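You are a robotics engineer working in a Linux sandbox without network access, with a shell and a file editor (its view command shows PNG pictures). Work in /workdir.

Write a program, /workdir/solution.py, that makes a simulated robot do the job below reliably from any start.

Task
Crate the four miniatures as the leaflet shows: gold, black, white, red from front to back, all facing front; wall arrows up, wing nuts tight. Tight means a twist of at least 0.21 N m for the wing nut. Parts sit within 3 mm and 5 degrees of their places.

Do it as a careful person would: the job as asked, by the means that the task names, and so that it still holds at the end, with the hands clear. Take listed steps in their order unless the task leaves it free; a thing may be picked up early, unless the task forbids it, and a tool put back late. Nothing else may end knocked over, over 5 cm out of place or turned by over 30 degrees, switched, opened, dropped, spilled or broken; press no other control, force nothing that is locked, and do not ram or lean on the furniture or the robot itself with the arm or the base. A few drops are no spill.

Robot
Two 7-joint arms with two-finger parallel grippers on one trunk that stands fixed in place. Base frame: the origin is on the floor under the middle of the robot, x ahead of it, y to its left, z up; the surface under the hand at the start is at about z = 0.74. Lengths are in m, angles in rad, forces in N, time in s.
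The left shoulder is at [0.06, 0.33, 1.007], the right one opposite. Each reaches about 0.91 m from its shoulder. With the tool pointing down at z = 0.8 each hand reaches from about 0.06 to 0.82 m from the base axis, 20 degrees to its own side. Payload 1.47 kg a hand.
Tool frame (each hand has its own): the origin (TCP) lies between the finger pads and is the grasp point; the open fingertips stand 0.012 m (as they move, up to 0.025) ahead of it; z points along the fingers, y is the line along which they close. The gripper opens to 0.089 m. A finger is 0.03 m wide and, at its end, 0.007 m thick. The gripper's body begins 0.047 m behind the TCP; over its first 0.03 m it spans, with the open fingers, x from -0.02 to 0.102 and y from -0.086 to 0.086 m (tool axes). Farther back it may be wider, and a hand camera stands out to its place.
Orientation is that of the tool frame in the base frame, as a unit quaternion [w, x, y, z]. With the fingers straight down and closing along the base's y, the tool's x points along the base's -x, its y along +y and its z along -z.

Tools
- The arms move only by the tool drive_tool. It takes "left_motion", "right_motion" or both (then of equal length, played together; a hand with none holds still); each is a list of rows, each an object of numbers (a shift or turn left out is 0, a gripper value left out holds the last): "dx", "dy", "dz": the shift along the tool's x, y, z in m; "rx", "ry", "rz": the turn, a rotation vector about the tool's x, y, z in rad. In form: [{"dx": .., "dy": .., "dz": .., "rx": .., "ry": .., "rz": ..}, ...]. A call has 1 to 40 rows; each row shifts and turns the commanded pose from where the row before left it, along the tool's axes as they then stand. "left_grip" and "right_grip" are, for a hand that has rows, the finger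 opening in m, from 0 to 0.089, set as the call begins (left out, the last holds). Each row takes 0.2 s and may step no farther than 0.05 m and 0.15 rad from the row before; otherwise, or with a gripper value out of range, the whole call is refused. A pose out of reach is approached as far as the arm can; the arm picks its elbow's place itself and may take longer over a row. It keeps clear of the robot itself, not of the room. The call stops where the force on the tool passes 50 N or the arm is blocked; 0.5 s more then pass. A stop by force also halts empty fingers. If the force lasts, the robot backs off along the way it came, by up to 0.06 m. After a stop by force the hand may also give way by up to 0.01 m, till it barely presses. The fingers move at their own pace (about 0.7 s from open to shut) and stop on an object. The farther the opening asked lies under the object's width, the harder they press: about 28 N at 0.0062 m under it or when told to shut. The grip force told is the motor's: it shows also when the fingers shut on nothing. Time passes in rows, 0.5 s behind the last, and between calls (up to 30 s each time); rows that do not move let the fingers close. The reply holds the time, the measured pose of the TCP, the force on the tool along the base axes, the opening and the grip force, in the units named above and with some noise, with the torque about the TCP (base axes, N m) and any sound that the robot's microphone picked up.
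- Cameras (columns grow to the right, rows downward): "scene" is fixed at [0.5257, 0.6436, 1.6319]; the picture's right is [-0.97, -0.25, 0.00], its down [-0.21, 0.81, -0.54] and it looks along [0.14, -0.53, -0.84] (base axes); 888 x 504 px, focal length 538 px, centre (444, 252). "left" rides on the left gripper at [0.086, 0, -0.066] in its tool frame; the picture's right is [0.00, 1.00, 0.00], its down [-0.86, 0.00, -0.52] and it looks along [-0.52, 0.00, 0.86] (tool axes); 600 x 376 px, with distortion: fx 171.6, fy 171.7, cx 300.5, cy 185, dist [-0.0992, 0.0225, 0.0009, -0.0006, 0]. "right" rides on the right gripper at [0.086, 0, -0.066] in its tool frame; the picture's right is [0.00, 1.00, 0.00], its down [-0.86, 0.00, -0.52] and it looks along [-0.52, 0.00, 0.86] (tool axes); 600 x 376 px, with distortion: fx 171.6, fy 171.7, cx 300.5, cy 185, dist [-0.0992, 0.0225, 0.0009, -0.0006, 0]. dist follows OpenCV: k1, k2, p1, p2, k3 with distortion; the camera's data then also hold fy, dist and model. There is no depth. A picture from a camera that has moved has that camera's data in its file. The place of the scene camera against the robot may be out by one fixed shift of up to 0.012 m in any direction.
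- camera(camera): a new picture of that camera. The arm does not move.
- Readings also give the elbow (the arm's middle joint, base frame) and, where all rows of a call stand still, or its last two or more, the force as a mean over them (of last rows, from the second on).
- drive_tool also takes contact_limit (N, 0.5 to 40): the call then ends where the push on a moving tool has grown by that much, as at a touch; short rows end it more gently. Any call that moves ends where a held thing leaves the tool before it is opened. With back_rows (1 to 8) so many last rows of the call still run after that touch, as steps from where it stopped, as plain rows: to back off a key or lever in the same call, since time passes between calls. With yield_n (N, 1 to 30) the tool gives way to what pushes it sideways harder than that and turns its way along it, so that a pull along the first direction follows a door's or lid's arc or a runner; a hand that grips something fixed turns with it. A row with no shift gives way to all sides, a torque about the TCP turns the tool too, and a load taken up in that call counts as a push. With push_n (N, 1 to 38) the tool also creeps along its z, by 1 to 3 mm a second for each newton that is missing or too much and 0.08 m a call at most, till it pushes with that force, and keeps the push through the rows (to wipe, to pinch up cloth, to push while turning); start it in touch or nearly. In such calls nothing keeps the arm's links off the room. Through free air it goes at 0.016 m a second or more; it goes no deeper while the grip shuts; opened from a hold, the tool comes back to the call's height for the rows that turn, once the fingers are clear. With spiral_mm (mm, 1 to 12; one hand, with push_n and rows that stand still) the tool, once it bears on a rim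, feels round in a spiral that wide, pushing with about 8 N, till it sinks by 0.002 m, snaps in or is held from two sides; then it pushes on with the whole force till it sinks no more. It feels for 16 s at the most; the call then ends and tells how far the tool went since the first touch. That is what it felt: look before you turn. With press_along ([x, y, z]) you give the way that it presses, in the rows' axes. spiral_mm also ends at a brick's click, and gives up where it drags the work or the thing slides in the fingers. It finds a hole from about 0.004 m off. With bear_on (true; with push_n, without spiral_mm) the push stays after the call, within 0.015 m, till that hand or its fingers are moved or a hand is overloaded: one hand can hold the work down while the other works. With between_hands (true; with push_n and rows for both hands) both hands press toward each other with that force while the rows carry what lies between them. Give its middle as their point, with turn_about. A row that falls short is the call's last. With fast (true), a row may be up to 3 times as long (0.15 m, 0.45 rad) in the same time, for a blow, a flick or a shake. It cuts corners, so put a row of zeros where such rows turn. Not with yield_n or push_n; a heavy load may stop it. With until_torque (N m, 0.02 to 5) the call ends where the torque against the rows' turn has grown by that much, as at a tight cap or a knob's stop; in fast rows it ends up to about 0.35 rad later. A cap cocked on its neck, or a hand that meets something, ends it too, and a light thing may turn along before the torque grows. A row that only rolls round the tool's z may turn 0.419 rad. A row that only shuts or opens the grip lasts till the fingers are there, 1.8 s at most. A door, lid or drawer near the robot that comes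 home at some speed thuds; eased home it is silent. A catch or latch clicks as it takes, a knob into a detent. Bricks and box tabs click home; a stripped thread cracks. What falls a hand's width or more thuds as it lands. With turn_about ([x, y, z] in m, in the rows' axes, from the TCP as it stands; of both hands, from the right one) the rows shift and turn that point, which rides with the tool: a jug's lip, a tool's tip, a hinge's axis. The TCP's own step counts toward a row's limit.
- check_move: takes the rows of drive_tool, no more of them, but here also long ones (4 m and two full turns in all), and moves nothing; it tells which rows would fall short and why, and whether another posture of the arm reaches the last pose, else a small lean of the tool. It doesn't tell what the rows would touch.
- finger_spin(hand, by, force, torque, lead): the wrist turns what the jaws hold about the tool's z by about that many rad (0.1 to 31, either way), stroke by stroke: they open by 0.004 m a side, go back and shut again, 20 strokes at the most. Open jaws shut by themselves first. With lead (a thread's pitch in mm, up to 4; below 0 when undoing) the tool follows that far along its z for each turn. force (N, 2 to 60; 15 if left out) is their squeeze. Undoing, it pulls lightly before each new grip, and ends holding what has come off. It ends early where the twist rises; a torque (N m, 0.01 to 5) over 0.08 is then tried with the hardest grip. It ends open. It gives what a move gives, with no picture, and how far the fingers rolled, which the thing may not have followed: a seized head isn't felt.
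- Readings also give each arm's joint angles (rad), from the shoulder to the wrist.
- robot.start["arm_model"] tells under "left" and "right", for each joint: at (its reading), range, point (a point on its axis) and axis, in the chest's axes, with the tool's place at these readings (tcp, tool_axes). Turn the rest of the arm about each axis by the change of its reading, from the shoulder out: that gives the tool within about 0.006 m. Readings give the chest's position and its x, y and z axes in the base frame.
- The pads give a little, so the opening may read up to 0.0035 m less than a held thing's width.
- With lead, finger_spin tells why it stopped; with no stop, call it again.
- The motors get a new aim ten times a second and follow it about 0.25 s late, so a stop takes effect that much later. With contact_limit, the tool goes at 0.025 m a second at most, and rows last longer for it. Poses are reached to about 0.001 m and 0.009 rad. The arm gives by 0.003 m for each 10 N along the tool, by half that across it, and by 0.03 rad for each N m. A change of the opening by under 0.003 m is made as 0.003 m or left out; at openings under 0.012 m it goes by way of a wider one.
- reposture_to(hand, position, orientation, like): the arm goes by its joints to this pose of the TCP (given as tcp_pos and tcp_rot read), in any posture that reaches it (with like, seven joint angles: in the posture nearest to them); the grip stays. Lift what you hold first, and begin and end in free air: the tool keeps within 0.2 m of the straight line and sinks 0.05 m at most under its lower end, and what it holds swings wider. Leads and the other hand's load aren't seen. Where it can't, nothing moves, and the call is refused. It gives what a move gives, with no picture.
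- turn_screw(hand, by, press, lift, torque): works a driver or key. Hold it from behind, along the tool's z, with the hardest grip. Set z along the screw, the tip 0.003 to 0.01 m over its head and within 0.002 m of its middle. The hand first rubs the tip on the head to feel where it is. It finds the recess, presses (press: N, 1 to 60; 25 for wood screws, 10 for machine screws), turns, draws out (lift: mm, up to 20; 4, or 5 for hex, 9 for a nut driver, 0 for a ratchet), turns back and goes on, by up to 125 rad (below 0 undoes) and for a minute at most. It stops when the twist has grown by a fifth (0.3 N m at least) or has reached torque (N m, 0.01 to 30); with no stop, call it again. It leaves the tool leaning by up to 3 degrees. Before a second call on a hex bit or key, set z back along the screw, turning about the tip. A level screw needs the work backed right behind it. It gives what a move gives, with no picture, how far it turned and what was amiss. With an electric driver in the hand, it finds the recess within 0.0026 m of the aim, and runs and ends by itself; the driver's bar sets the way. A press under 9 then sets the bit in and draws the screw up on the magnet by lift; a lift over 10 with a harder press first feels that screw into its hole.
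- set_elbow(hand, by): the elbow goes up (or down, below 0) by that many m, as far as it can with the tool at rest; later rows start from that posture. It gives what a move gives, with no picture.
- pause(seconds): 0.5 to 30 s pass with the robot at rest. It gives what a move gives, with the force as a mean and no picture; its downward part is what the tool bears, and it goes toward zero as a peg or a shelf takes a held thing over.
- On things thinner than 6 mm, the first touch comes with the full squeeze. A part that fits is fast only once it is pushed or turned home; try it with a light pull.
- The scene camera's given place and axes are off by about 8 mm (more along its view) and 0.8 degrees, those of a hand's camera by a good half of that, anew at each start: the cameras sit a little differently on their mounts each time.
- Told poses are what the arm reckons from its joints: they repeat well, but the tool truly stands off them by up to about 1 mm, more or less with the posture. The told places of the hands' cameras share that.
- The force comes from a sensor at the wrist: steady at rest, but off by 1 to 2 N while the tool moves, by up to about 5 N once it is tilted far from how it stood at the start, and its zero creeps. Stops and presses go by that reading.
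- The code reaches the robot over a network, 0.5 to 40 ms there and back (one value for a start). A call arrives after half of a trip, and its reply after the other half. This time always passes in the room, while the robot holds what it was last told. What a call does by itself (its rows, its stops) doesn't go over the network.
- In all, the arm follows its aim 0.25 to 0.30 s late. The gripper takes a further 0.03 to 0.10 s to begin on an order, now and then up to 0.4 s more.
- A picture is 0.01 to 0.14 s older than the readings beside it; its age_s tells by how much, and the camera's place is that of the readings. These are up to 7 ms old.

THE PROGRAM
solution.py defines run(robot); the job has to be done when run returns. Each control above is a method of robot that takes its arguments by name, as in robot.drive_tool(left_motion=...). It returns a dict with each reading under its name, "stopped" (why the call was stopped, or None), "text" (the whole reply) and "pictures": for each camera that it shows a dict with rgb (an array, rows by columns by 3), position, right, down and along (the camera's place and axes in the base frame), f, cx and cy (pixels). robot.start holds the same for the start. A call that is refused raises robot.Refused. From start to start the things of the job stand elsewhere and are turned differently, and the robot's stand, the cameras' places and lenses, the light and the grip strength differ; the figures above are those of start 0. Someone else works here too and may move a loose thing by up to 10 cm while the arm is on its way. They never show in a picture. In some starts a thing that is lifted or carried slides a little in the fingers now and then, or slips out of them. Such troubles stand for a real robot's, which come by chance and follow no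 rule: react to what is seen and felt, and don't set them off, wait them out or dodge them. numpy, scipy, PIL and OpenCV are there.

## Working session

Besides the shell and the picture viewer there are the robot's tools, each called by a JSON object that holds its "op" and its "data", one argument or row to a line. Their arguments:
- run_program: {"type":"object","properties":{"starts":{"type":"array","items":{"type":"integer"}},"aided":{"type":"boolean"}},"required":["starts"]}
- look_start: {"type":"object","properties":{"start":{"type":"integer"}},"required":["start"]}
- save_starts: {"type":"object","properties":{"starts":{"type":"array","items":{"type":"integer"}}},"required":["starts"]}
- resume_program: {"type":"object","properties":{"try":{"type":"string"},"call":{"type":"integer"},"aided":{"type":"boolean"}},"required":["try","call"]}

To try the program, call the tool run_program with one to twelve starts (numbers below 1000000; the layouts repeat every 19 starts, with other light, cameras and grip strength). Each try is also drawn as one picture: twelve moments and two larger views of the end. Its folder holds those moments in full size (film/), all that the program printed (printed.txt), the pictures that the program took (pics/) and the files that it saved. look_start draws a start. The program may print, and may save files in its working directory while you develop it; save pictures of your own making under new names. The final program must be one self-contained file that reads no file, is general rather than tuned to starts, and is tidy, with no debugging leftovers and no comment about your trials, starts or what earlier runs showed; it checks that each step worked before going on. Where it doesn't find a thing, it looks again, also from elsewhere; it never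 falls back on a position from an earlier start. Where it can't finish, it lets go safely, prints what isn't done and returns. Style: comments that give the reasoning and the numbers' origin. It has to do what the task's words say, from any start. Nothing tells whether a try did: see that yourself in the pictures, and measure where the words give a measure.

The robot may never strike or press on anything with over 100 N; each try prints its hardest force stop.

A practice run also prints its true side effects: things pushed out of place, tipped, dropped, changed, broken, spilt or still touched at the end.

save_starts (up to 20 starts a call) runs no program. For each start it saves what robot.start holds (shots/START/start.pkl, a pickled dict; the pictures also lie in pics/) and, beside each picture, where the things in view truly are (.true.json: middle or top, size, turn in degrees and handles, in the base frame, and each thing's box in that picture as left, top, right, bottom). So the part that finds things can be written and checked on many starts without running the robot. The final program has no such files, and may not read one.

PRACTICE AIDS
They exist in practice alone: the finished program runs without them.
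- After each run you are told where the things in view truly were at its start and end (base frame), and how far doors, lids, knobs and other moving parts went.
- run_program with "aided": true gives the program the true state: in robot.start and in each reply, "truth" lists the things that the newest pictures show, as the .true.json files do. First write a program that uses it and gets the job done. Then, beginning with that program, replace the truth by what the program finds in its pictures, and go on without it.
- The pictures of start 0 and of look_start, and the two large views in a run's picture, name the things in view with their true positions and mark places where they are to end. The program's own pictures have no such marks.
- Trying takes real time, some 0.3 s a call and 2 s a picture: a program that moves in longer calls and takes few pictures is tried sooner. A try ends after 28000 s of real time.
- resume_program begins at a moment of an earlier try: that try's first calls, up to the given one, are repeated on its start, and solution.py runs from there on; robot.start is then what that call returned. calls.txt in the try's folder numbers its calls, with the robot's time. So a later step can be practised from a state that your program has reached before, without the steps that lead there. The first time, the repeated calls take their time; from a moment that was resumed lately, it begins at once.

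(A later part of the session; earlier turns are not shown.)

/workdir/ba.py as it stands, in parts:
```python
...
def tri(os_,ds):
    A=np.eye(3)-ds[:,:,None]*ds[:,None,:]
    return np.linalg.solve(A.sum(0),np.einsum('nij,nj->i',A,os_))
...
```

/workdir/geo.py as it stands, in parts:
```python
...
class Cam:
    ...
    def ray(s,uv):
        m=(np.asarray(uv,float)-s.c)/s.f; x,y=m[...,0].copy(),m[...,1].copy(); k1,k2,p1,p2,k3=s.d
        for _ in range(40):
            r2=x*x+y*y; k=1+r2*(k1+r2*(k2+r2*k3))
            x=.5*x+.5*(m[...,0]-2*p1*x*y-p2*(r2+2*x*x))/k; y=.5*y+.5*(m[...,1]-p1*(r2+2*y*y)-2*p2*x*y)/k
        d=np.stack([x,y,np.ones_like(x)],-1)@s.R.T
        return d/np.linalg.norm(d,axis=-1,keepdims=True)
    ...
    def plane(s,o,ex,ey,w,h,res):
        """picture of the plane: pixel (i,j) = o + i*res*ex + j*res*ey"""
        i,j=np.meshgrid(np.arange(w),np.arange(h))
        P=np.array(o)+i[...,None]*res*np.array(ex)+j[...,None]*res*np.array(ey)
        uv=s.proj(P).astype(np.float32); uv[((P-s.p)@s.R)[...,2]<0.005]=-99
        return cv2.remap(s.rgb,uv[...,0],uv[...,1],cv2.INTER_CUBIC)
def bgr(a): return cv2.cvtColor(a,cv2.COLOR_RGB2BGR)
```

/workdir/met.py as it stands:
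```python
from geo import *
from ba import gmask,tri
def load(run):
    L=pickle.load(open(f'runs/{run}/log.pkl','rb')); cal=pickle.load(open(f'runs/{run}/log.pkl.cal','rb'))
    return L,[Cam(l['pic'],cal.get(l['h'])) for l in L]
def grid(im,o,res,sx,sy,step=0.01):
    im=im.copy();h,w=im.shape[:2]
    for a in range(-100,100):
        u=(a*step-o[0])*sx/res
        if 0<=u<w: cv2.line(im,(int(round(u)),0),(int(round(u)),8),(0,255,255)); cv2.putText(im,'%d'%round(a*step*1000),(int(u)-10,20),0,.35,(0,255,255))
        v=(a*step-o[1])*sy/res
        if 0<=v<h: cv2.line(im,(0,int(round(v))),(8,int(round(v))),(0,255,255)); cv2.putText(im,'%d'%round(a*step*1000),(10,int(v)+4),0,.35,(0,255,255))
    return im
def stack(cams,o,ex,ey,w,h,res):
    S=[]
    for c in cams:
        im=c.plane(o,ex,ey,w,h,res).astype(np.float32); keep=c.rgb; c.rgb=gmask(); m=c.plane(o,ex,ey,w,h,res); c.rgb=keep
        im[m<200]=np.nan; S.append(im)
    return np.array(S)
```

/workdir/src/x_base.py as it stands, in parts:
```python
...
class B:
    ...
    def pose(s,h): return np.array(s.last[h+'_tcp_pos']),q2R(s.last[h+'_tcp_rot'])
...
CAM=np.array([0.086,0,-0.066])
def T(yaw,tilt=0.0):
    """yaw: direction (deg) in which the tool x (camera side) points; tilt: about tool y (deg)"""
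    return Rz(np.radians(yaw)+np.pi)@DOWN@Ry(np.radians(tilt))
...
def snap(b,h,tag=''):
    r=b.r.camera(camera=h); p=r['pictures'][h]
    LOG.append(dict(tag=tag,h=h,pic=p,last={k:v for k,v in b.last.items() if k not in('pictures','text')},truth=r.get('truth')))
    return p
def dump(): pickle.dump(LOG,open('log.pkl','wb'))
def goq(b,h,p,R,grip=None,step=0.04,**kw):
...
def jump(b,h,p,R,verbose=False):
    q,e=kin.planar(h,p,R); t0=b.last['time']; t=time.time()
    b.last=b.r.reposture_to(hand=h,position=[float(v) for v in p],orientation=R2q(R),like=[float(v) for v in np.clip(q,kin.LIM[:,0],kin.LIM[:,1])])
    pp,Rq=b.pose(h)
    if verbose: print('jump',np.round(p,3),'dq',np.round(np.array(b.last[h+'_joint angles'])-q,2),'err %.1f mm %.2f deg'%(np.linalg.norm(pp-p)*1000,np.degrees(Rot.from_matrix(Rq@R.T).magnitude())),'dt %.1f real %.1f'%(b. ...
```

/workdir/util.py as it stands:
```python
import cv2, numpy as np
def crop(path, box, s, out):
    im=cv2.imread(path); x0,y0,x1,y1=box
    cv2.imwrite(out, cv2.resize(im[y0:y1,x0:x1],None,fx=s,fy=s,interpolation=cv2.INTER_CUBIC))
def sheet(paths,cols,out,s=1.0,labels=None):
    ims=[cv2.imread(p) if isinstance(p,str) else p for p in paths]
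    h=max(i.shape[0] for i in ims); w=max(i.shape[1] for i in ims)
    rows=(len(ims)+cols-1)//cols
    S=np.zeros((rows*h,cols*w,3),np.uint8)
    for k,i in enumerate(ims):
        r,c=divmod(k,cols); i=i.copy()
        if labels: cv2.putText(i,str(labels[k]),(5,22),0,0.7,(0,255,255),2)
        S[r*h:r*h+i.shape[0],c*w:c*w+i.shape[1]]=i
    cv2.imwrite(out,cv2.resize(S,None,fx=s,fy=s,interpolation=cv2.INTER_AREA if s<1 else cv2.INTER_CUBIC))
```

View /workdir/v/a.png

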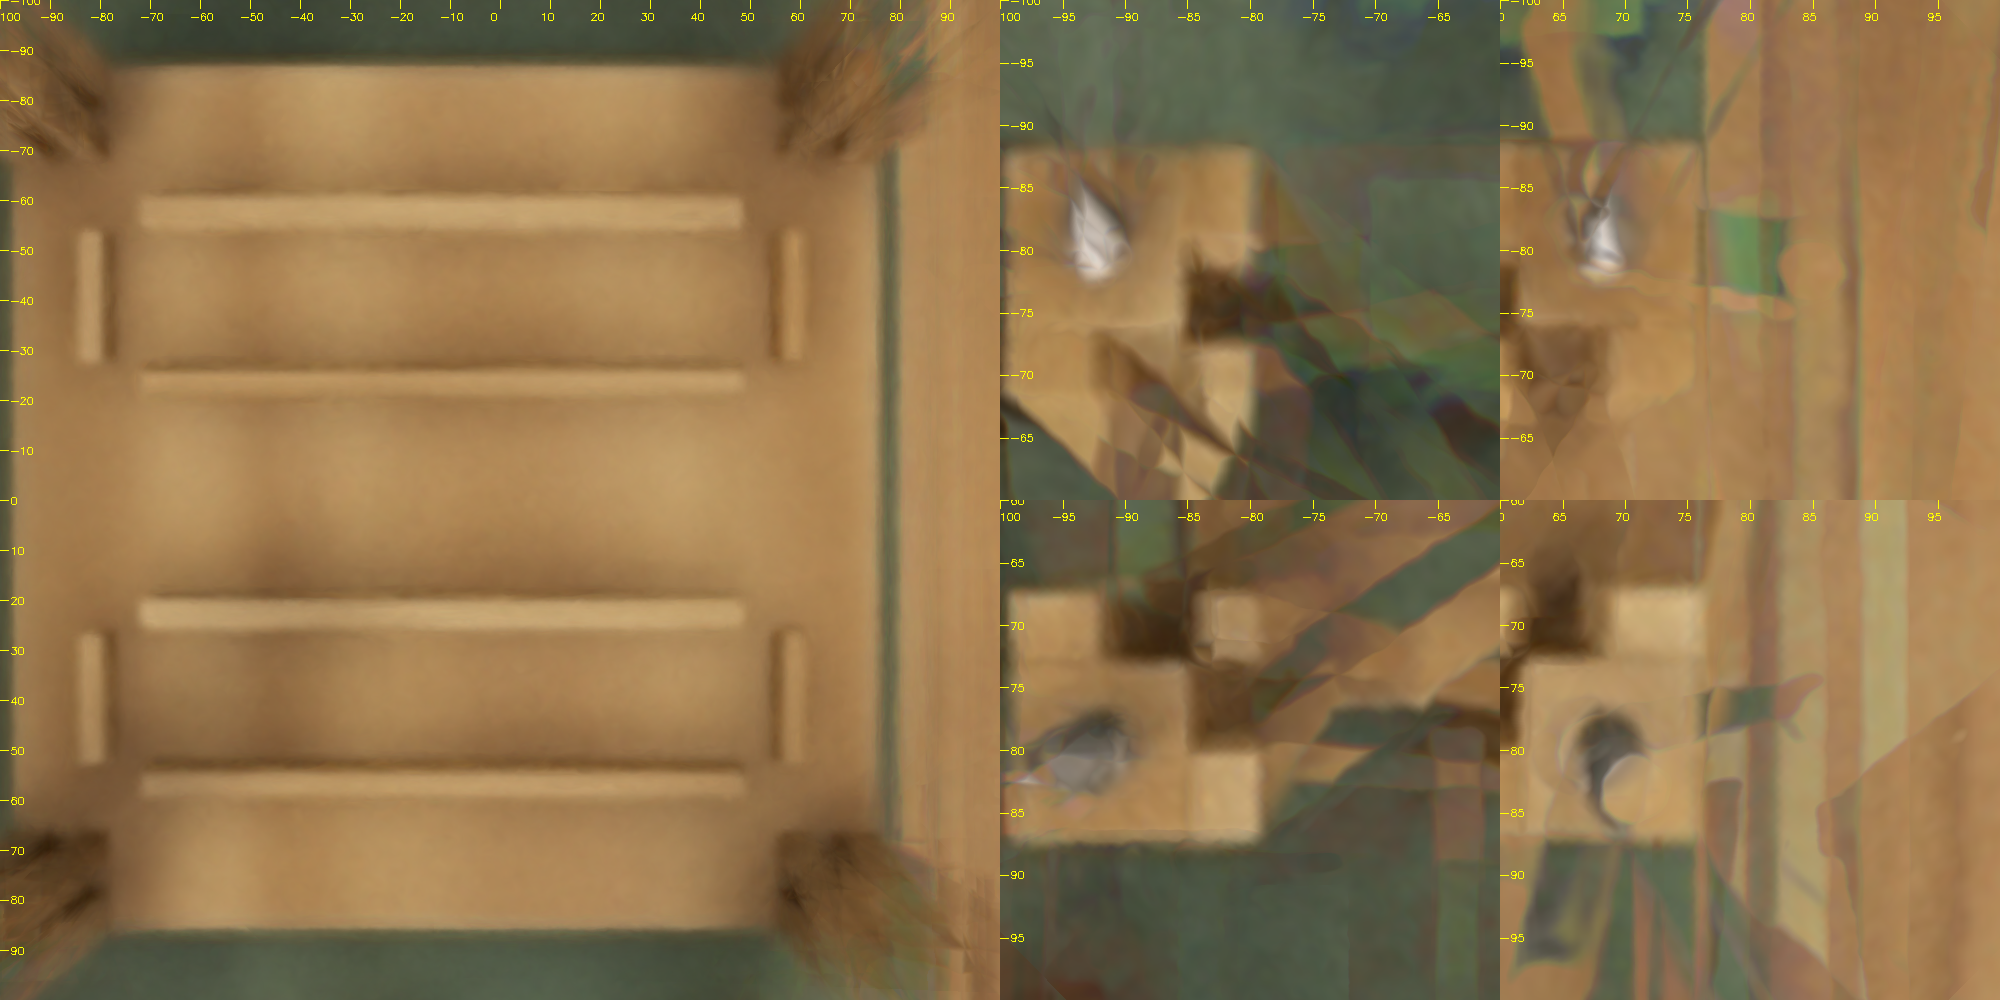

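```bash
cd /workdir; cat >> src/x_base.py <<'E'
def camat(c,R): return np.array(c)-R@CAM
E
cat > src/x4.py <<'E'
def run(robot):
    b=B(robot); C=np.array([0.487,-0.015,0])
    jump(b,'left',[0.35,0.33,1.05],T(0))
    jump(b,'right',[0.35,-0.2,1.05],T(0))
    # post close-ups: near right post, the fingers outside the crate
    for c,yaw in (([0.440,-0.085,0.945],0),([0.425,-0.100,0.945],0),([0.445,-0.065,0.945],45),([0.415,-0.060,0.945],90),([0.405,-0.075,0.945],90)):
        R=T(yaw); p=camat(c,R)
        goq(b,'right',p+[0,0,.08],R); goq(b,'right',p,R); snap(b,'right','post'); goq(b,'right',p+[0,0,.08],R)
    jump(b,'right',[0.3,-0.3,0.9],T(0))
    for p,yaw in (([0.30,-0.33,0.778],0),([0.33,-0.38,0.778],0),([0.33,-0.33,0.778],60),([0.34,-0.40,0.778],90),([0.34,-0.47,0.778],90),([0.37,-0.35,0.778],130)):
        goq(b,'right',np.array(p)+[0,0,.05],T(yaw));goq(b,'right',p,T(yaw)); snap(b,'right','nuts');goq(b,'right',np.array(p)+[0,0,.05],T(yaw))
    for p,yaw in (([0.345,-0.20,0.80],90),([0.345,-0.15,0.81],90),([0.345,-0.25,0.80],90),([0.507,-0.27,0.81],90),([0.507,-0.23,0.81],90),([0.47,-0.36,0.81],90),([0.26,-0.08,0.80],0),([0.26,-0.02,0.80],0)):
        goq(b,'right',np.array(p)*[1,1,0]+[0,0,.84],T(yaw));goq(b,'right',p,T(yaw)); snap(b,'right','combs');goq(b,'right',np.array(p)*[1,1,0]+[0,0,.84],T(yaw))
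    # the right gripper seen by the left camera
    jump(b,'right',[0.40,-0.10,1.05],T(0))
    R=T(90,-55); jump(b,'left',camat([0.40,0.20,1.15],R),R)
    for yaw,g in ((0,.089),(90,.089),(90,.03),(90,0.005)):
        jump(b,'right',[0.40,-0.10,1.05],T(yaw)); b.last=robot.drive_tool(right_motion=[{}]*4,right_grip=g); snap(b,'left','grip')
    dump()
E
cat src/x_base.py src/x4.py > solution.py
```

```text
(no output)
```

{"op": "run_program", "data": {
  "starts": [3]
}}

```text
start 3: the program ran to its end; ended at 98 s after 93 calls; force stops 0; side effects: none; picture: runs/005_start3/film.png
truly, at the start (base frame, m): gold framed miniature middle [0.467, 0.17, 0.794], turned -90.0 degrees; crate wall middle [0.547, 0.335, 0.805], turned -90.0 degrees; black framed miniature middle [0.307, 0.17, 0.794], turned -90.0 degrees; crate wall middle [0.467, 0.335, 0.805], turned -90.0 degrees; white framed miniature middle [0.547, 0.17, 0.794], turned -90.0 degrees; crate wall middle [0.387, 0.335, 0.805], turned -90.0 degrees; red framed miniature middle [0.387, 0.17, 0.794], turned -90.0 degrees; crate wall middle [0.307, 0.335, 0.805], turned -90.0 degrees; black foam comb middle [0.342, -0.15, 0.762], turned -90.0 degrees; blue foam comb middle [0.507, -0.15, 0.761], turned -90.0 degrees; lid batten middle [0.349, -0.015, 0.755], turned 0.0 degrees; black foam comb middle [0.265, -0.362, 0.762], turned -166.0 degrees; blue foam comb middle [0.507, -0.208, 0.761], turned -90.0 degrees; lid batten middle [0.297, -0.015, 0.755], turned 0.0 degrees; crate lid middle [0.487, -0.345, 0.763], turned -90.0 degrees; wing nut middle [0.431, -0.471, 0.747], turned -83.0 degrees
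truly, at the end (base frame, m): gold framed miniature middle [0.467, 0.17, 0.794], turned -90.0 degrees; black framed miniature middle [0.307, 0.17, 0.794], turned -90.0 degrees; white framed miniature middle [0.547, 0.17, 0.794], turned -90.0 degrees; crate wall middle [0.387, 0.335, 0.805], turned -90.0 degrees; red framed miniature middle [0.387, 0.17, 0.794], turned -90.0 degrees; crate wall middle [0.307, 0.335, 0.805], turned -90.0 degrees; black foam comb middle [0.342, -0.15, 0.762], turned -90.0 degrees; blue foam comb middle [0.507, -0.15, 0.761], turned -90.0 degrees; lid batten middle [0.349, -0.015, 0.755], turned 0.0 degrees; black foam comb middle [0.267, -0.361, 0.762], turned -168.0 degrees; blue foam comb middle [0.507, -0.208, 0.761], turned -90.0 degrees; lid batten middle [0.297, -0.015, 0.755], turned 0.0 degrees; crate lid middle [0.487, -0.345, 0.763], turned -90.0 degrees; wing nut middle [0.431, -0.471, 0.747], turned -83.0 degrees; wing nut middle [0.327, -0.32, 0.758], turned 0.0 degrees; wing nut middle [0.361, -0.389, 0.755], turned -55.0 degrees
!go right [ 0.34  -0.4    0.778] err 1.5 mm 0.4 deg None [0.295, -0.206, -0.602, 2.878, -0.279, 0.452, -1.618]
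```

```bash
cd /workdir; cp runs/004_start3/log.pkl.cal runs/005_start3/; python3 -W ignore -c "
from met import *
from util import *
L,C=load('005_start3')
print([(i,l['tag']) for i,l in enumerate(L)])
sheet([bgr(L[i]['pic']['rgb'])[0:220,120:480] for i in range(0,11)]+[bgr(L[18]['pic']['rgb'])[0:220,120:480]],3,'v/a.png',1.8)
sheet([bgr(L[i]['pic']['rgb']) for i in (11,12,14,16,19,20,21,22)],3,'v/b.png',1.1)
"
```

```text
[(0, 'post'), (1, 'post'), (2, 'post'), (3, 'post'), (4, 'post'), (5, 'nuts'), (6, 'nuts'), (7, 'nuts'), (8, 'nuts'), (9, 'nuts'), (10, 'nuts'), (11, 'combs'), (12, 'combs'), (13, 'combs'), (14, 'combs'), (15, 'combs'), (16, 'combs'), (17, 'combs'), (18, 'combs'), (19, 'grip'), (20, 'grip'), (21, 'grip'), (22, 'grip')]
```

View /workdir/v/a.png

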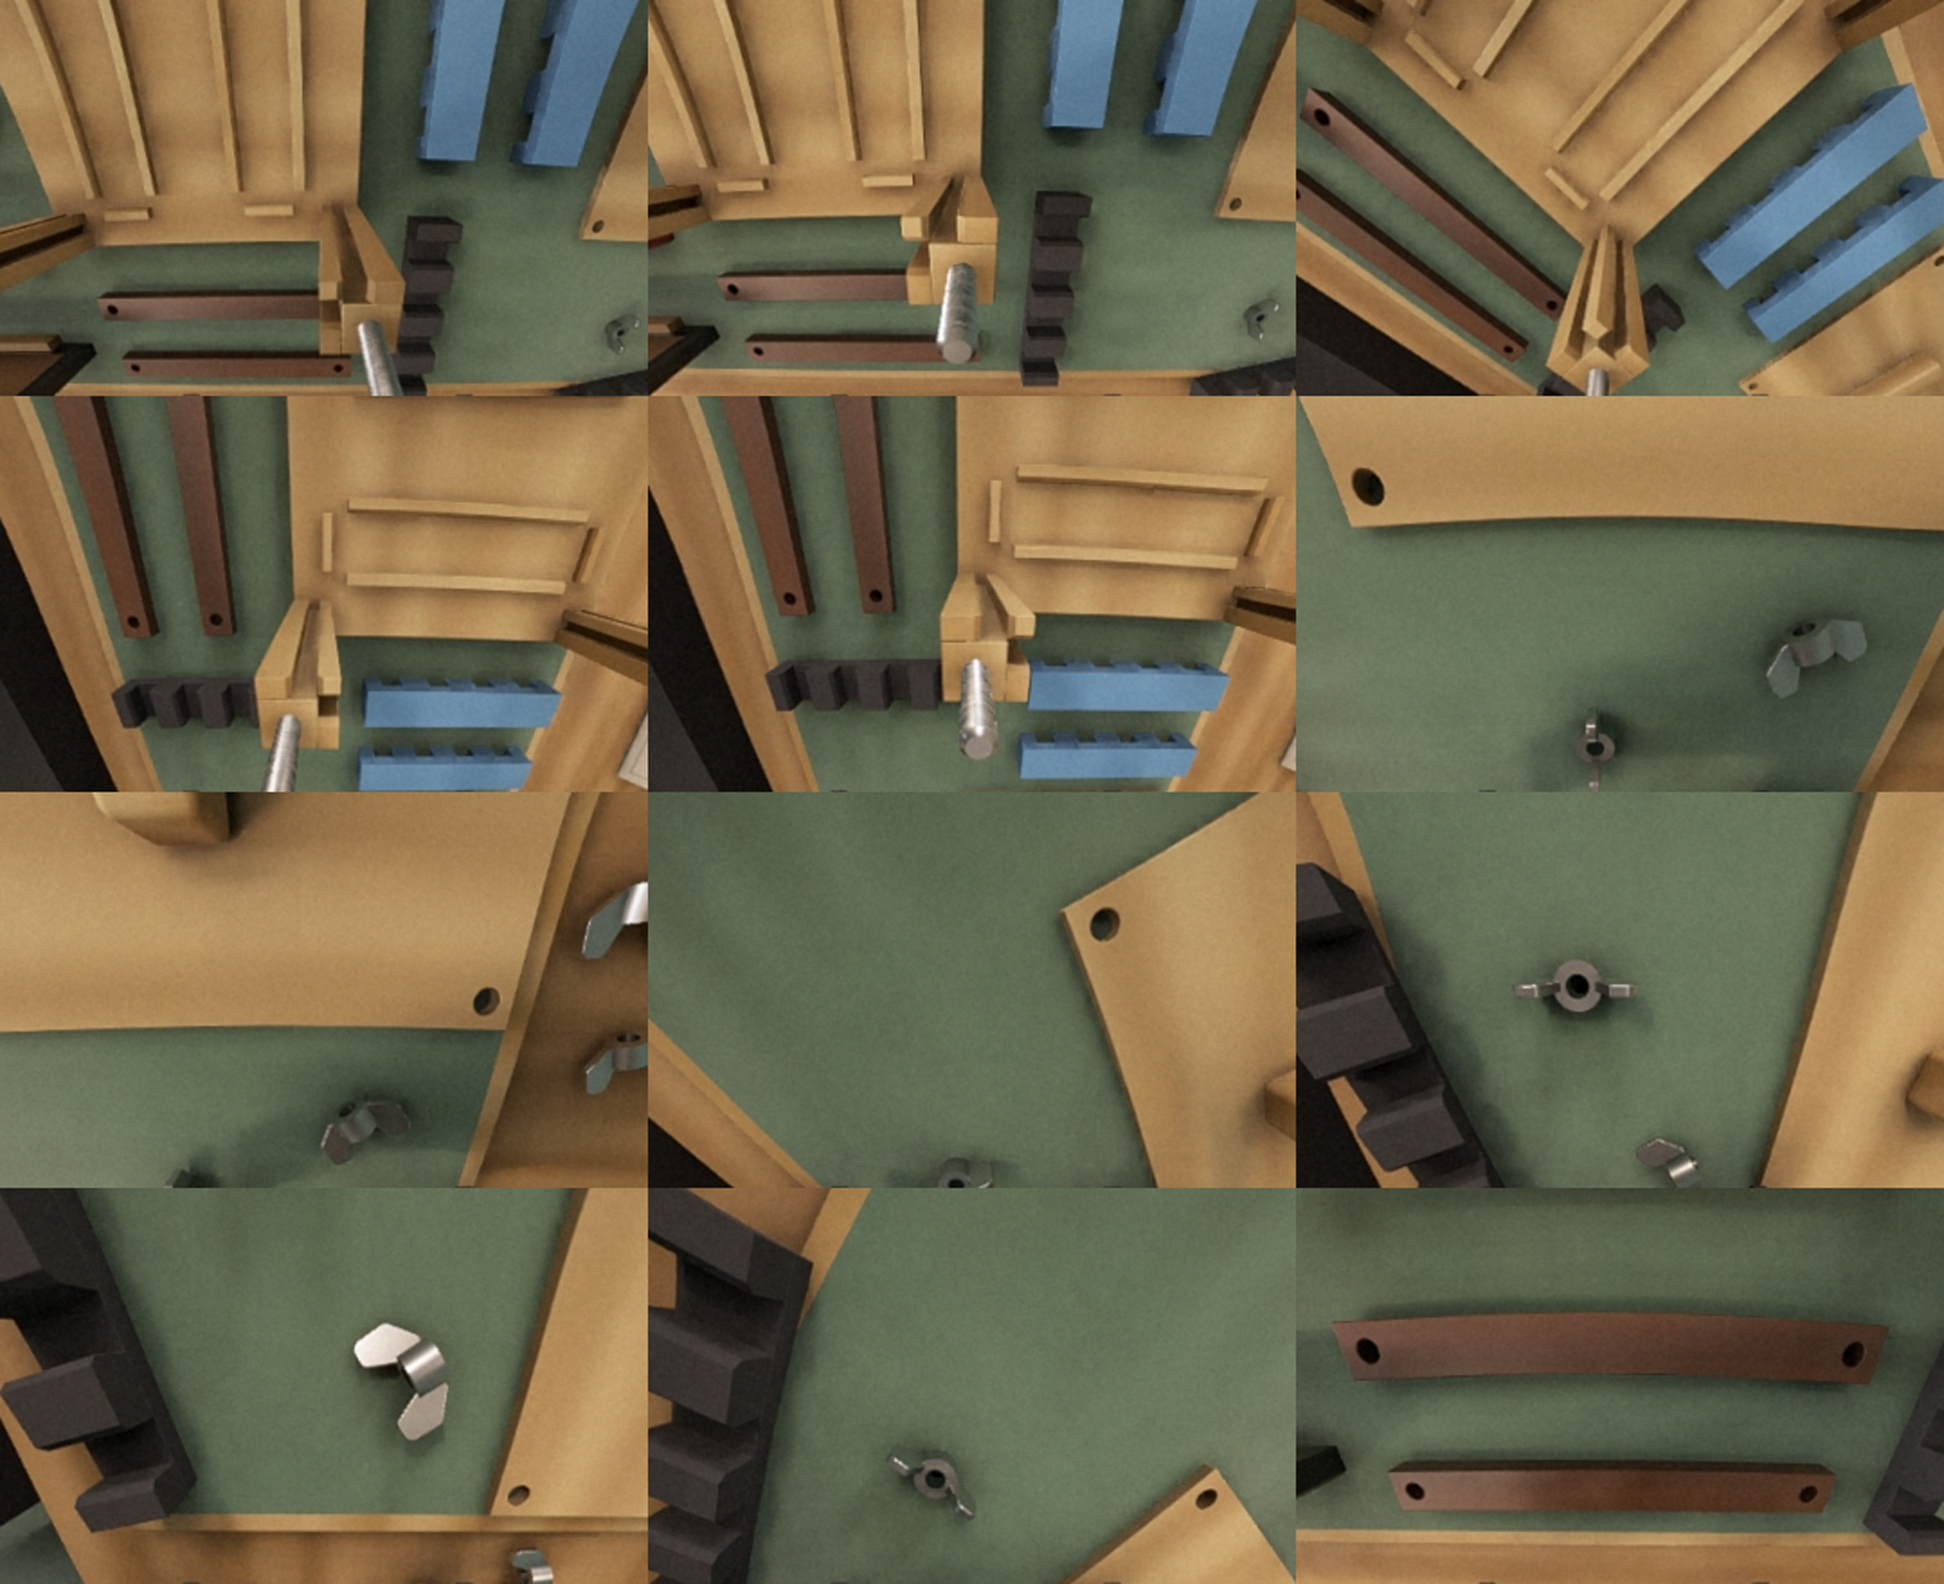

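View /workdir/v/b.png

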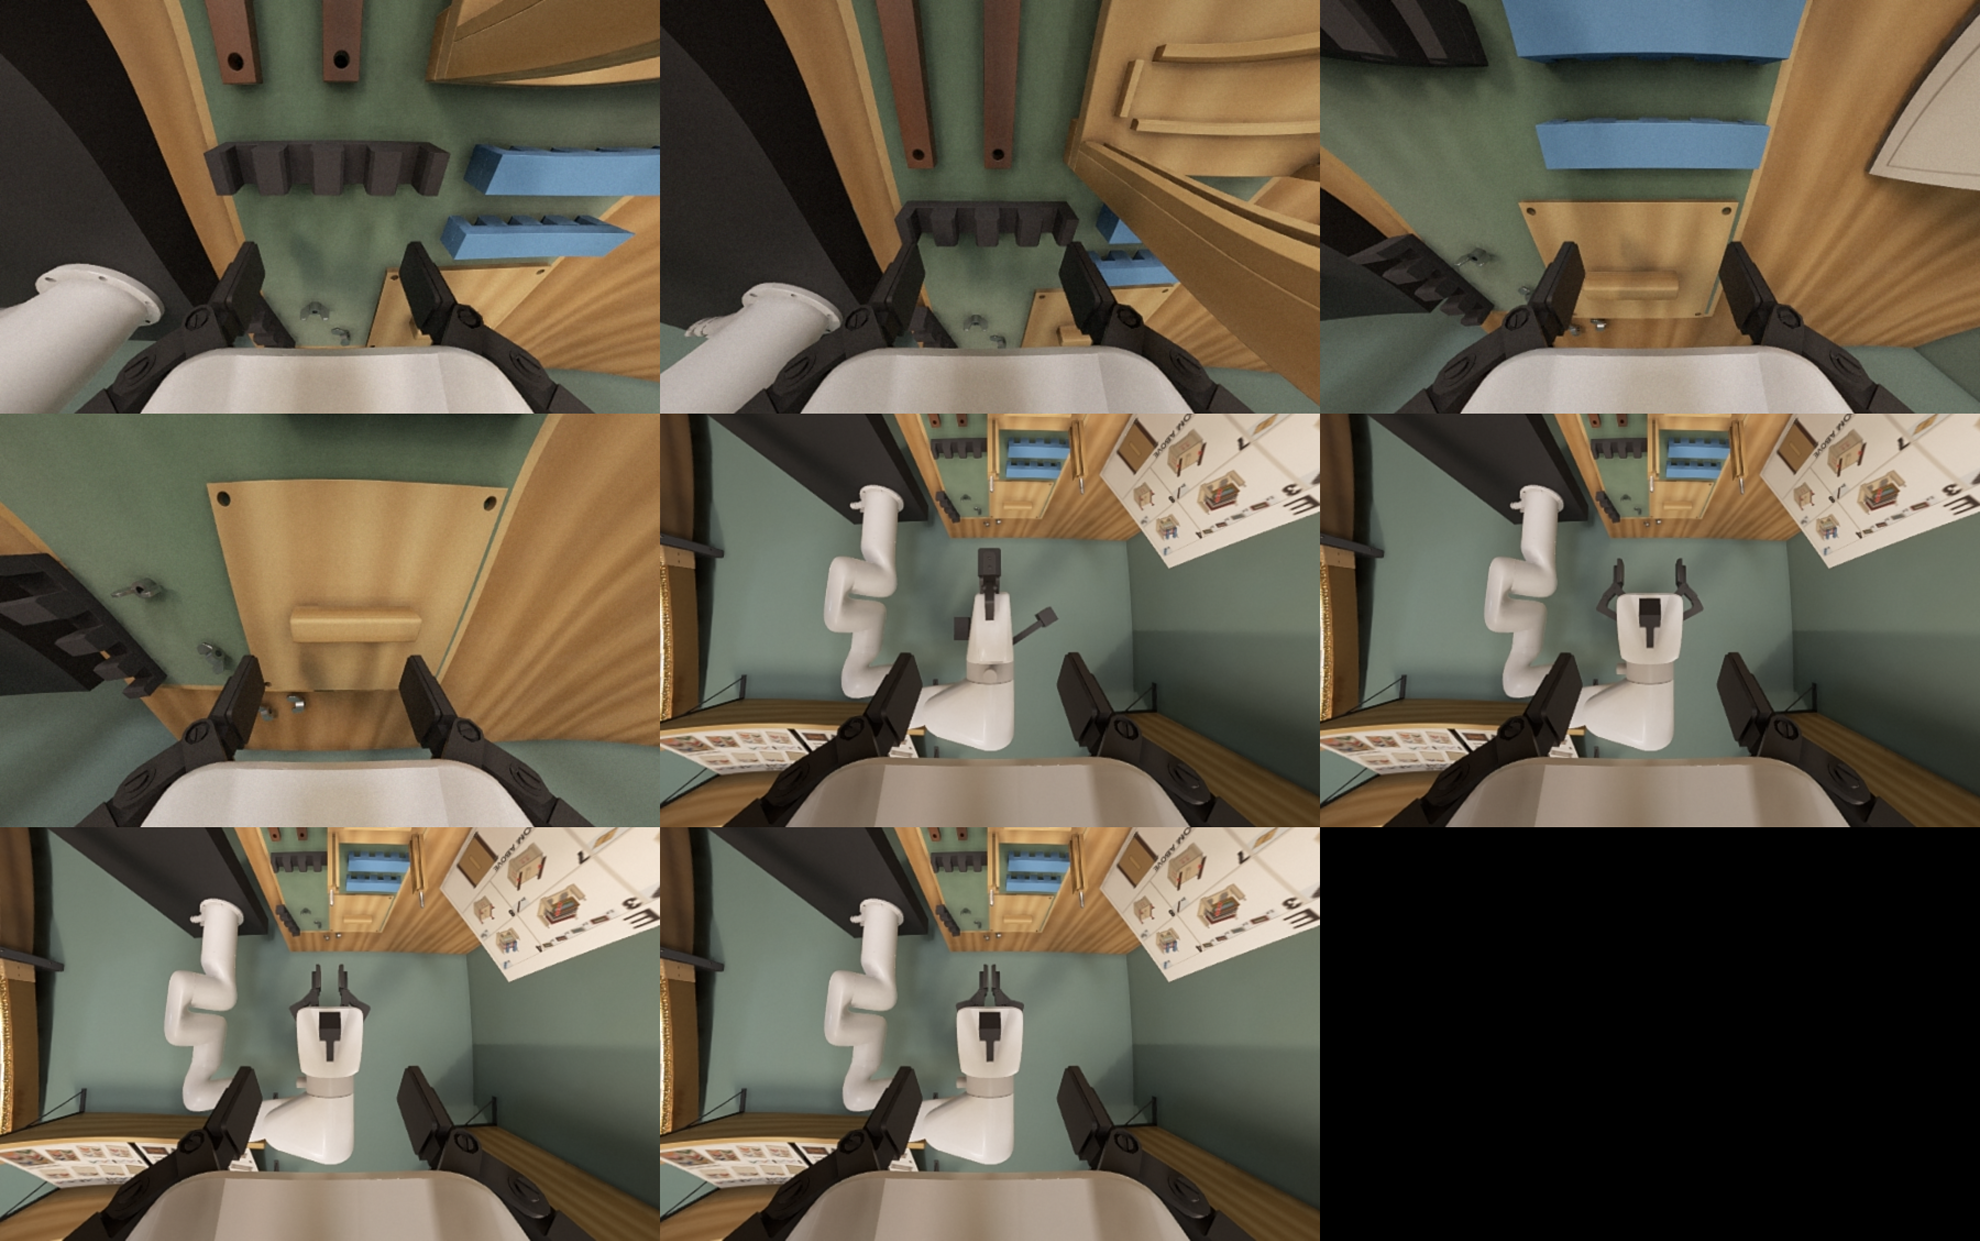

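```bash
cd /workdir; python3 -W ignore -c "
from met import *
from util import *
L,C=load('005_start3')
ims=[]
def top(i,c,z,half,n=480,step=.005):
    res=2*half/n
    return grid(bgr(C[i].plane([c[0]-half,c[1]-half,z],[1,0,0],[0,1,0],n,n,res)),(-half,-half),res,1,1,step)
for i in (1,4,2): ims.append(top(i,(.407,-.095),.883,.016))
ims.append(top(9,(.361,-.389),.7555,.024))
ims.append(top(8,(.327,-.32),.758,.024))
ims.append(top(5,(.361,-.389),.7555,.024))
ims.append(top(7,(.407,-.265),.754,.016))
ims.append(top(18,(.349,-.095),.761,.016))
# gripper
res=.0005
for i,ex in ((19,[1,0,0]),(20,[1,0,0]),(22,[1,0,0])):
    ims.append(grid(bgr(C[i].plane([.40-.12,-.10,1.05+.2],ex,[0,0,-1],480,480,res)),(-.12,-.2),res,1,1,.02))
ims.append(grid(bgr(C[21].plane([.40-.04,-.085,1.05+.05],[1,0,0],[0,0,-1],480,480,.08/480)),(-.04,-.05),.08/480,1,1,.005))
sheet(ims,4,'v/a.png')
"
```

```text
(no output)
```

View /workdir/v/a.png

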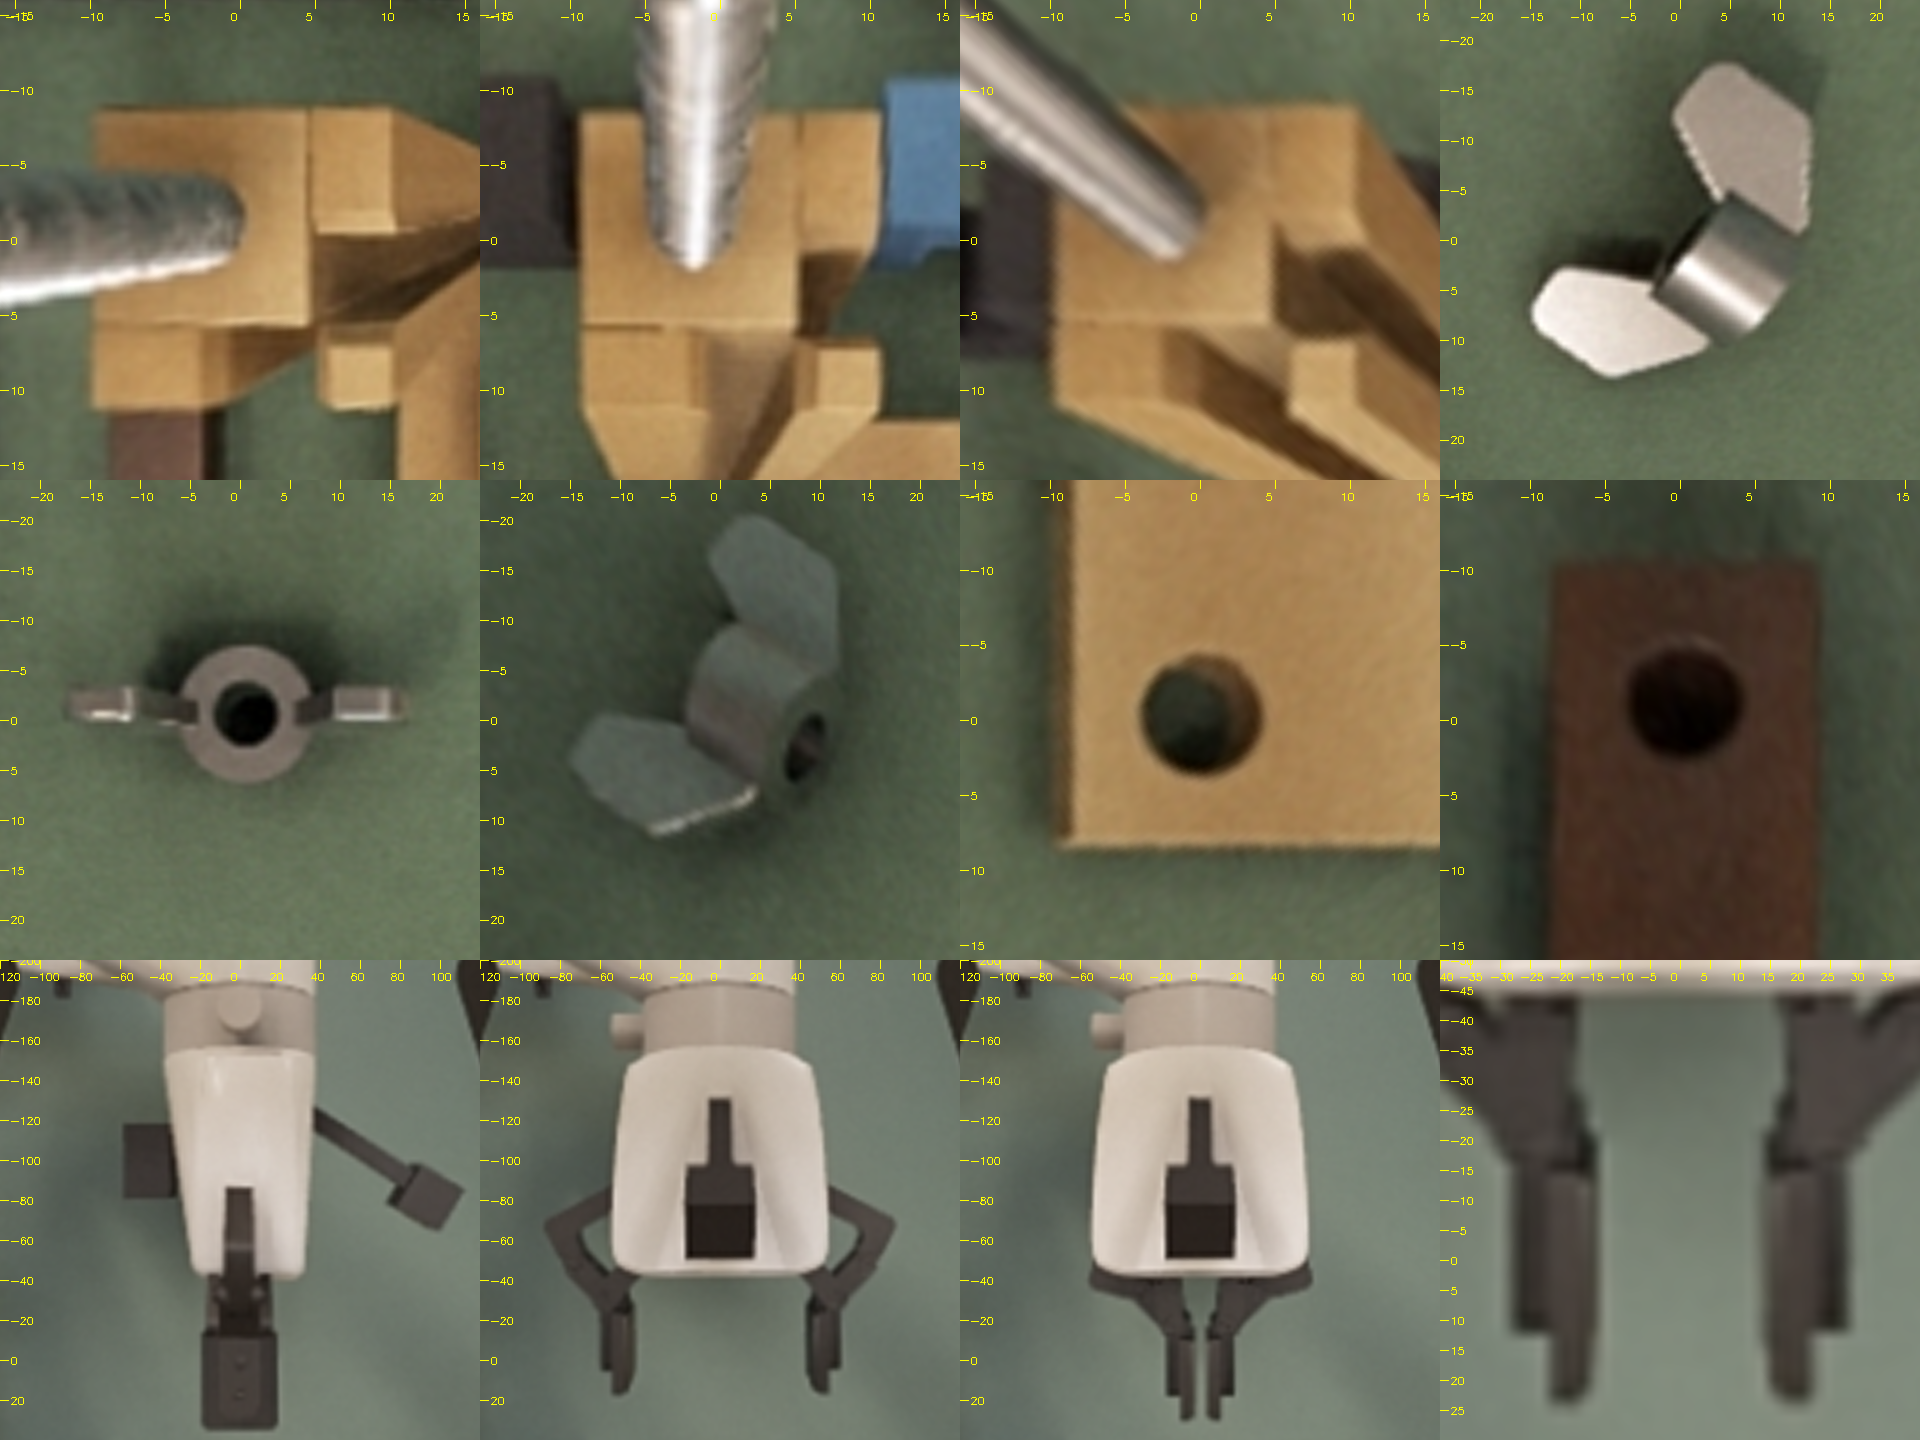

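```bash
cd /workdir
python3 -W ignore -c "
from met import *
L,C=load('005_start3')
def T3(obs):
    return tri(np.array([C[i].p for i,_ in obs]),np.array([C[i].ray(np.array(uv)) for i,uv in obs])).round(4)
print('stud top',T3([(1,(120+(957-648)/1.8,348/1.8)),(4,(120+(978-648)/1.8,(746-396)/1.8))]))
"
cat >> src/x_base.py <<'E'
def rd(b,h,tag=''):
    l=b.last; p,R=b.pose(h)
    print('%s t%.1f p%s yaw %.1f F%s M%s w%.4f gf%.0f %s'%(tag,l['time'],np.round(p*1000,1),np.degrees(np.arctan2(R[1,0],R[0,0])),l[h+'_contact_force'],l[h+'_moment'],l[h+'_grip_width'],l[h+'_gripper_force'],l['stopped'] or ''),*[x for x in l['text'].split('\n') if not x.startswith(('left_','right_','time','chest','stopped')) and 'joints allow' not in x])
def drv(b,h,rows,grip=None,**kw):
    a={h+'_motion':rows}
    if grip is not None:a[h+'_grip']=grip
    b.last=b.r.drive_tool(**a,**kw); return b.last
def nuts(b):
    t=b.r.camera(camera='right').get('truth') or []
    print('   ',[(x['centre'],x['yaw'],x['tilt']) for x in t if 'nut' in x['name']])
E
cat > src/x5.py <<'E'
def run(robot):
    b=B(robot); C=np.array([0.487,-0.015,0]); h='right'
    R=T(90,-55); jump(b,'left',camat([0.41,0.03,0.97],R)+[0,0,0.0],T(90,-55)) if 0 else jump(b,'left',[0.35,0.33,1.05],T(0))
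    jump(b,h,[0.327,-0.32,0.85],T(0))
    goq(b,h,[0.327,-0.32,0.80],T(0),grip=0.03); snap(b,h)
    goq(b,h,[0.327,-0.32,0.7765],T(0)); rd(b,h,'down')
    drv(b,h,[{}],grip=0.005); rd(b,h,'grip'); snap(b,h)
    goq(b,h,[0.327,-0.32,0.96],T(0)); snap(b,h)
    S=np.array([0.4065,-0.0955,0])
    jump(b,h,S+[0,0,0.96],T(0)); snap(b,h)
    goq(b,h,S+[0,0,0.946],T(0)); rd(b,h,'above'); snap(b,h)
    drv(b,h,[{'dz':0.001}]*15,contact_limit=3); rd(b,h,'touch'); snap(b,h)
    drv(b,h,[{}]*3); rd(b,h,'rest')
    drv(b,h,[{}]*3,push_n=8,spiral_mm=3); rd(b,h,'spiral'); snap(b,h)
    for i in range(4):
        drv(b,h,[{'rz':0.2}]*3,push_n=4); rd(b,h,'turn')
    snap(b,h)
    drv(b,h,[{'dz':-0.0005}]*4,contact_limit=4); rd(b,h,'pull')
    drv(b,h,[{}],grip=0.03); rd(b,h,'open'); snap(b,h); nuts(b)
    dump()
E
cat src/x_base.py src/x5.py > solution.py
```

```text
stud top [ 0.4051 -0.0963  0.9128]
```

{"op": "run_program", "data": {
  "starts": [3],
  "aided": true
}}

```text
start 3: the program ran to its end; ended at 32 s after 27 calls; force stops 0; side effects: none; picture: runs/006_start3/film.png
truly, at the start (base frame, m): gold framed miniature middle [0.467, 0.17, 0.794], turned -90.0 degrees; crate wall middle [0.547, 0.335, 0.805], turned -90.0 degrees; black framed miniature middle [0.307, 0.17, 0.794], turned -90.0 degrees; crate wall middle [0.467, 0.335, 0.805], turned -90.0 degrees; white framed miniature middle [0.547, 0.17, 0.794], turned -90.0 degrees; crate wall middle [0.387, 0.335, 0.805], turned -90.0 degrees; red framed miniature middle [0.387, 0.17, 0.794], turned -90.0 degrees; crate wall middle [0.307, 0.335, 0.805], turned -90.0 degrees; black foam comb middle [0.342, -0.15, 0.762], turned -90.0 degrees; blue foam comb middle [0.507, -0.15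, 0.761], turned -90.0 degrees; lid batten middle [0.349, -0.015, 0.755], turned 0.0 degrees; black foam comb middle [0.265, -0.362, 0.762], turned -166.0 degrees; blue foam comb middle [0.507, -0.208, 0.761], turned -90.0 degrees; lid batten middle [0.297, -0.015, 0.755], turned 0.0 degrees; crate lid middle [0.487, -0.345, 0.763], turned -90.0 degrees; wing nut middle [0.431, -0.471, 0.747], turned -83.0 degrees
truly, at the end (base frame, m): gold framed miniature middle [0.467, 0.17, 0.794], turned -90.0 degrees; crate wall middle [0.547, 0.335, 0.805], turned -90.0 degrees; black framed miniature middle [0.307, 0.17, 0.794], turned -90.0 degrees; crate wall middle [0.467, 0.335, 0.805], turned -90.0 degrees; white framed miniature middle [0.547, 0.17, 0.794], turned -90.0 degrees; crate wall middle [0.387, 0.335, 0.805], turned -90.0 degrees; red framed miniature middle [0.387, 0.17, 0.794], turned -90.0 degrees; crate wall middle [0.307, 0.335, 0.805], turned -90.0 degrees; black foam comb middle [0.342, -0.15, 0.762], turned -90.0 degrees; blue foam comb middle [0.507, -0.15, 0.761], turned -90.0 degrees; lid batten middle [0.349, -0.015, 0.755], turned 0.0 degrees; black foam comb middle [0.265, -0.362, 0.762], turned -166.0 degrees; blue foam comb middle [0.507, -0.208, 0.761], turned -90.0 degrees; lid batten middle [0.297, -0.015, 0.755], turned 0.0 degrees; crate lid middle [0.487, -0.345, 0.763], turned -90.0 degrees; wing nut middle [0.431, -0.471, 0.747], turned -83.0 degrees
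down t10.1 p[ 326.2 -320.3  776.2] yaw -0.1 F[-0.3, 0.3, -0.1] M[-0.05, -0.06, 0.0] w0.0295 gf0 
grip t11.1 p[ 326.9 -320.4  776.3] yaw -0.1 F[-0.2, -0.2, 0.0] M[0.03, -0.03, 0.0] w0.0136 gf20 
above t16.8 p[406.2 -94.9 946.9] yaw 0.3 F[-0.1, 0.2, 0.0] M[-0.02, -0.02, 0.01] w0.0136 gf20 
touch t19.4 p[406.4 -94.6 939.8] yaw 0.3 F[0.0, 0.0, 0.5] M[0.01, -0.01, 0.0] w0.0136 gf20 stopped in row 10 (right hand): the force on the tool changed by as much as was asked; the commanded pose now lies on the row's line, as far along as the tool got
rest t20.5 p[406.4 -94.6 939.8] yaw 0.3 F[-0.1, -0.1, 0.3] M[0.0, -0.01, 0.0] w0.0136 gf20 
spiral t25.0 p[407.  -95.4 932.3] yaw 0.3 F[-0.4, 0.3, 1.1] M[-0.03, -0.05, 0.01] w0.0127 gf18 stopped in row 3 (right hand): it sank and bears again, or is held from two sides; the commanded pose is now the measured one the right tool went since the first touch: [0.0, -0.0012, -0.0069]
turn t26.2 p[406.6 -96.8 932.1] yaw -34.1 F[-2.4, -3.0, 5.7] M[-0.1, 0.1, 0.02] w0.0127 gf18 
turn t27.4 p[406.  -97.3 932.3] yaw -68.6 F[-4.2, -5.0, 4.5] M[-0.15, 0.08, 0.02] w0.0127 gf18 
turn t28.5 p[404.8 -97.5 932.1] yaw -102.7 F[-6.4, -4.8, 5.2] M[-0.12, 0.15, 0.03] w0.0127 gf18 
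turn t29.7 p[404.9 -96.4 932.1] yaw -137.3 F[-6.1, -3.5, 4.6] M[-0.11, 0.16, 0.01] w0.0127 gf18 
pull t30.7 p[404.8 -96.4 932.1] yaw -137.4 F[-2.7, -1.7, 1.4] M[-0.05, 0.05, 0.01] w0.0127 gf18 stopped in row 3 (right hand): the force on the tool changed by as much as was asked; the commanded pose now lies on the row's line, as far along as the tool got
open t31.7 p[406.8 -95.4 932.1] yaw -137.4 F[-0.1, 0.0, 0.2] M[-0.01, -0.01, 0.01] w0.0301 gf0 
    [([0.431, -0.471, 0.747], -83.0, 90)]
```

```bash
cd /workdir; python3 -W ignore -c "
from geo import *
from util import *
L=pickle.load(open('runs/006_start3/log.pkl','rb'))
sheet([bgr(l['pic']['rgb'])[150:280,230:370] for l in L],5,'v/a.png',2.8)
"
```

```text
(no output)
```

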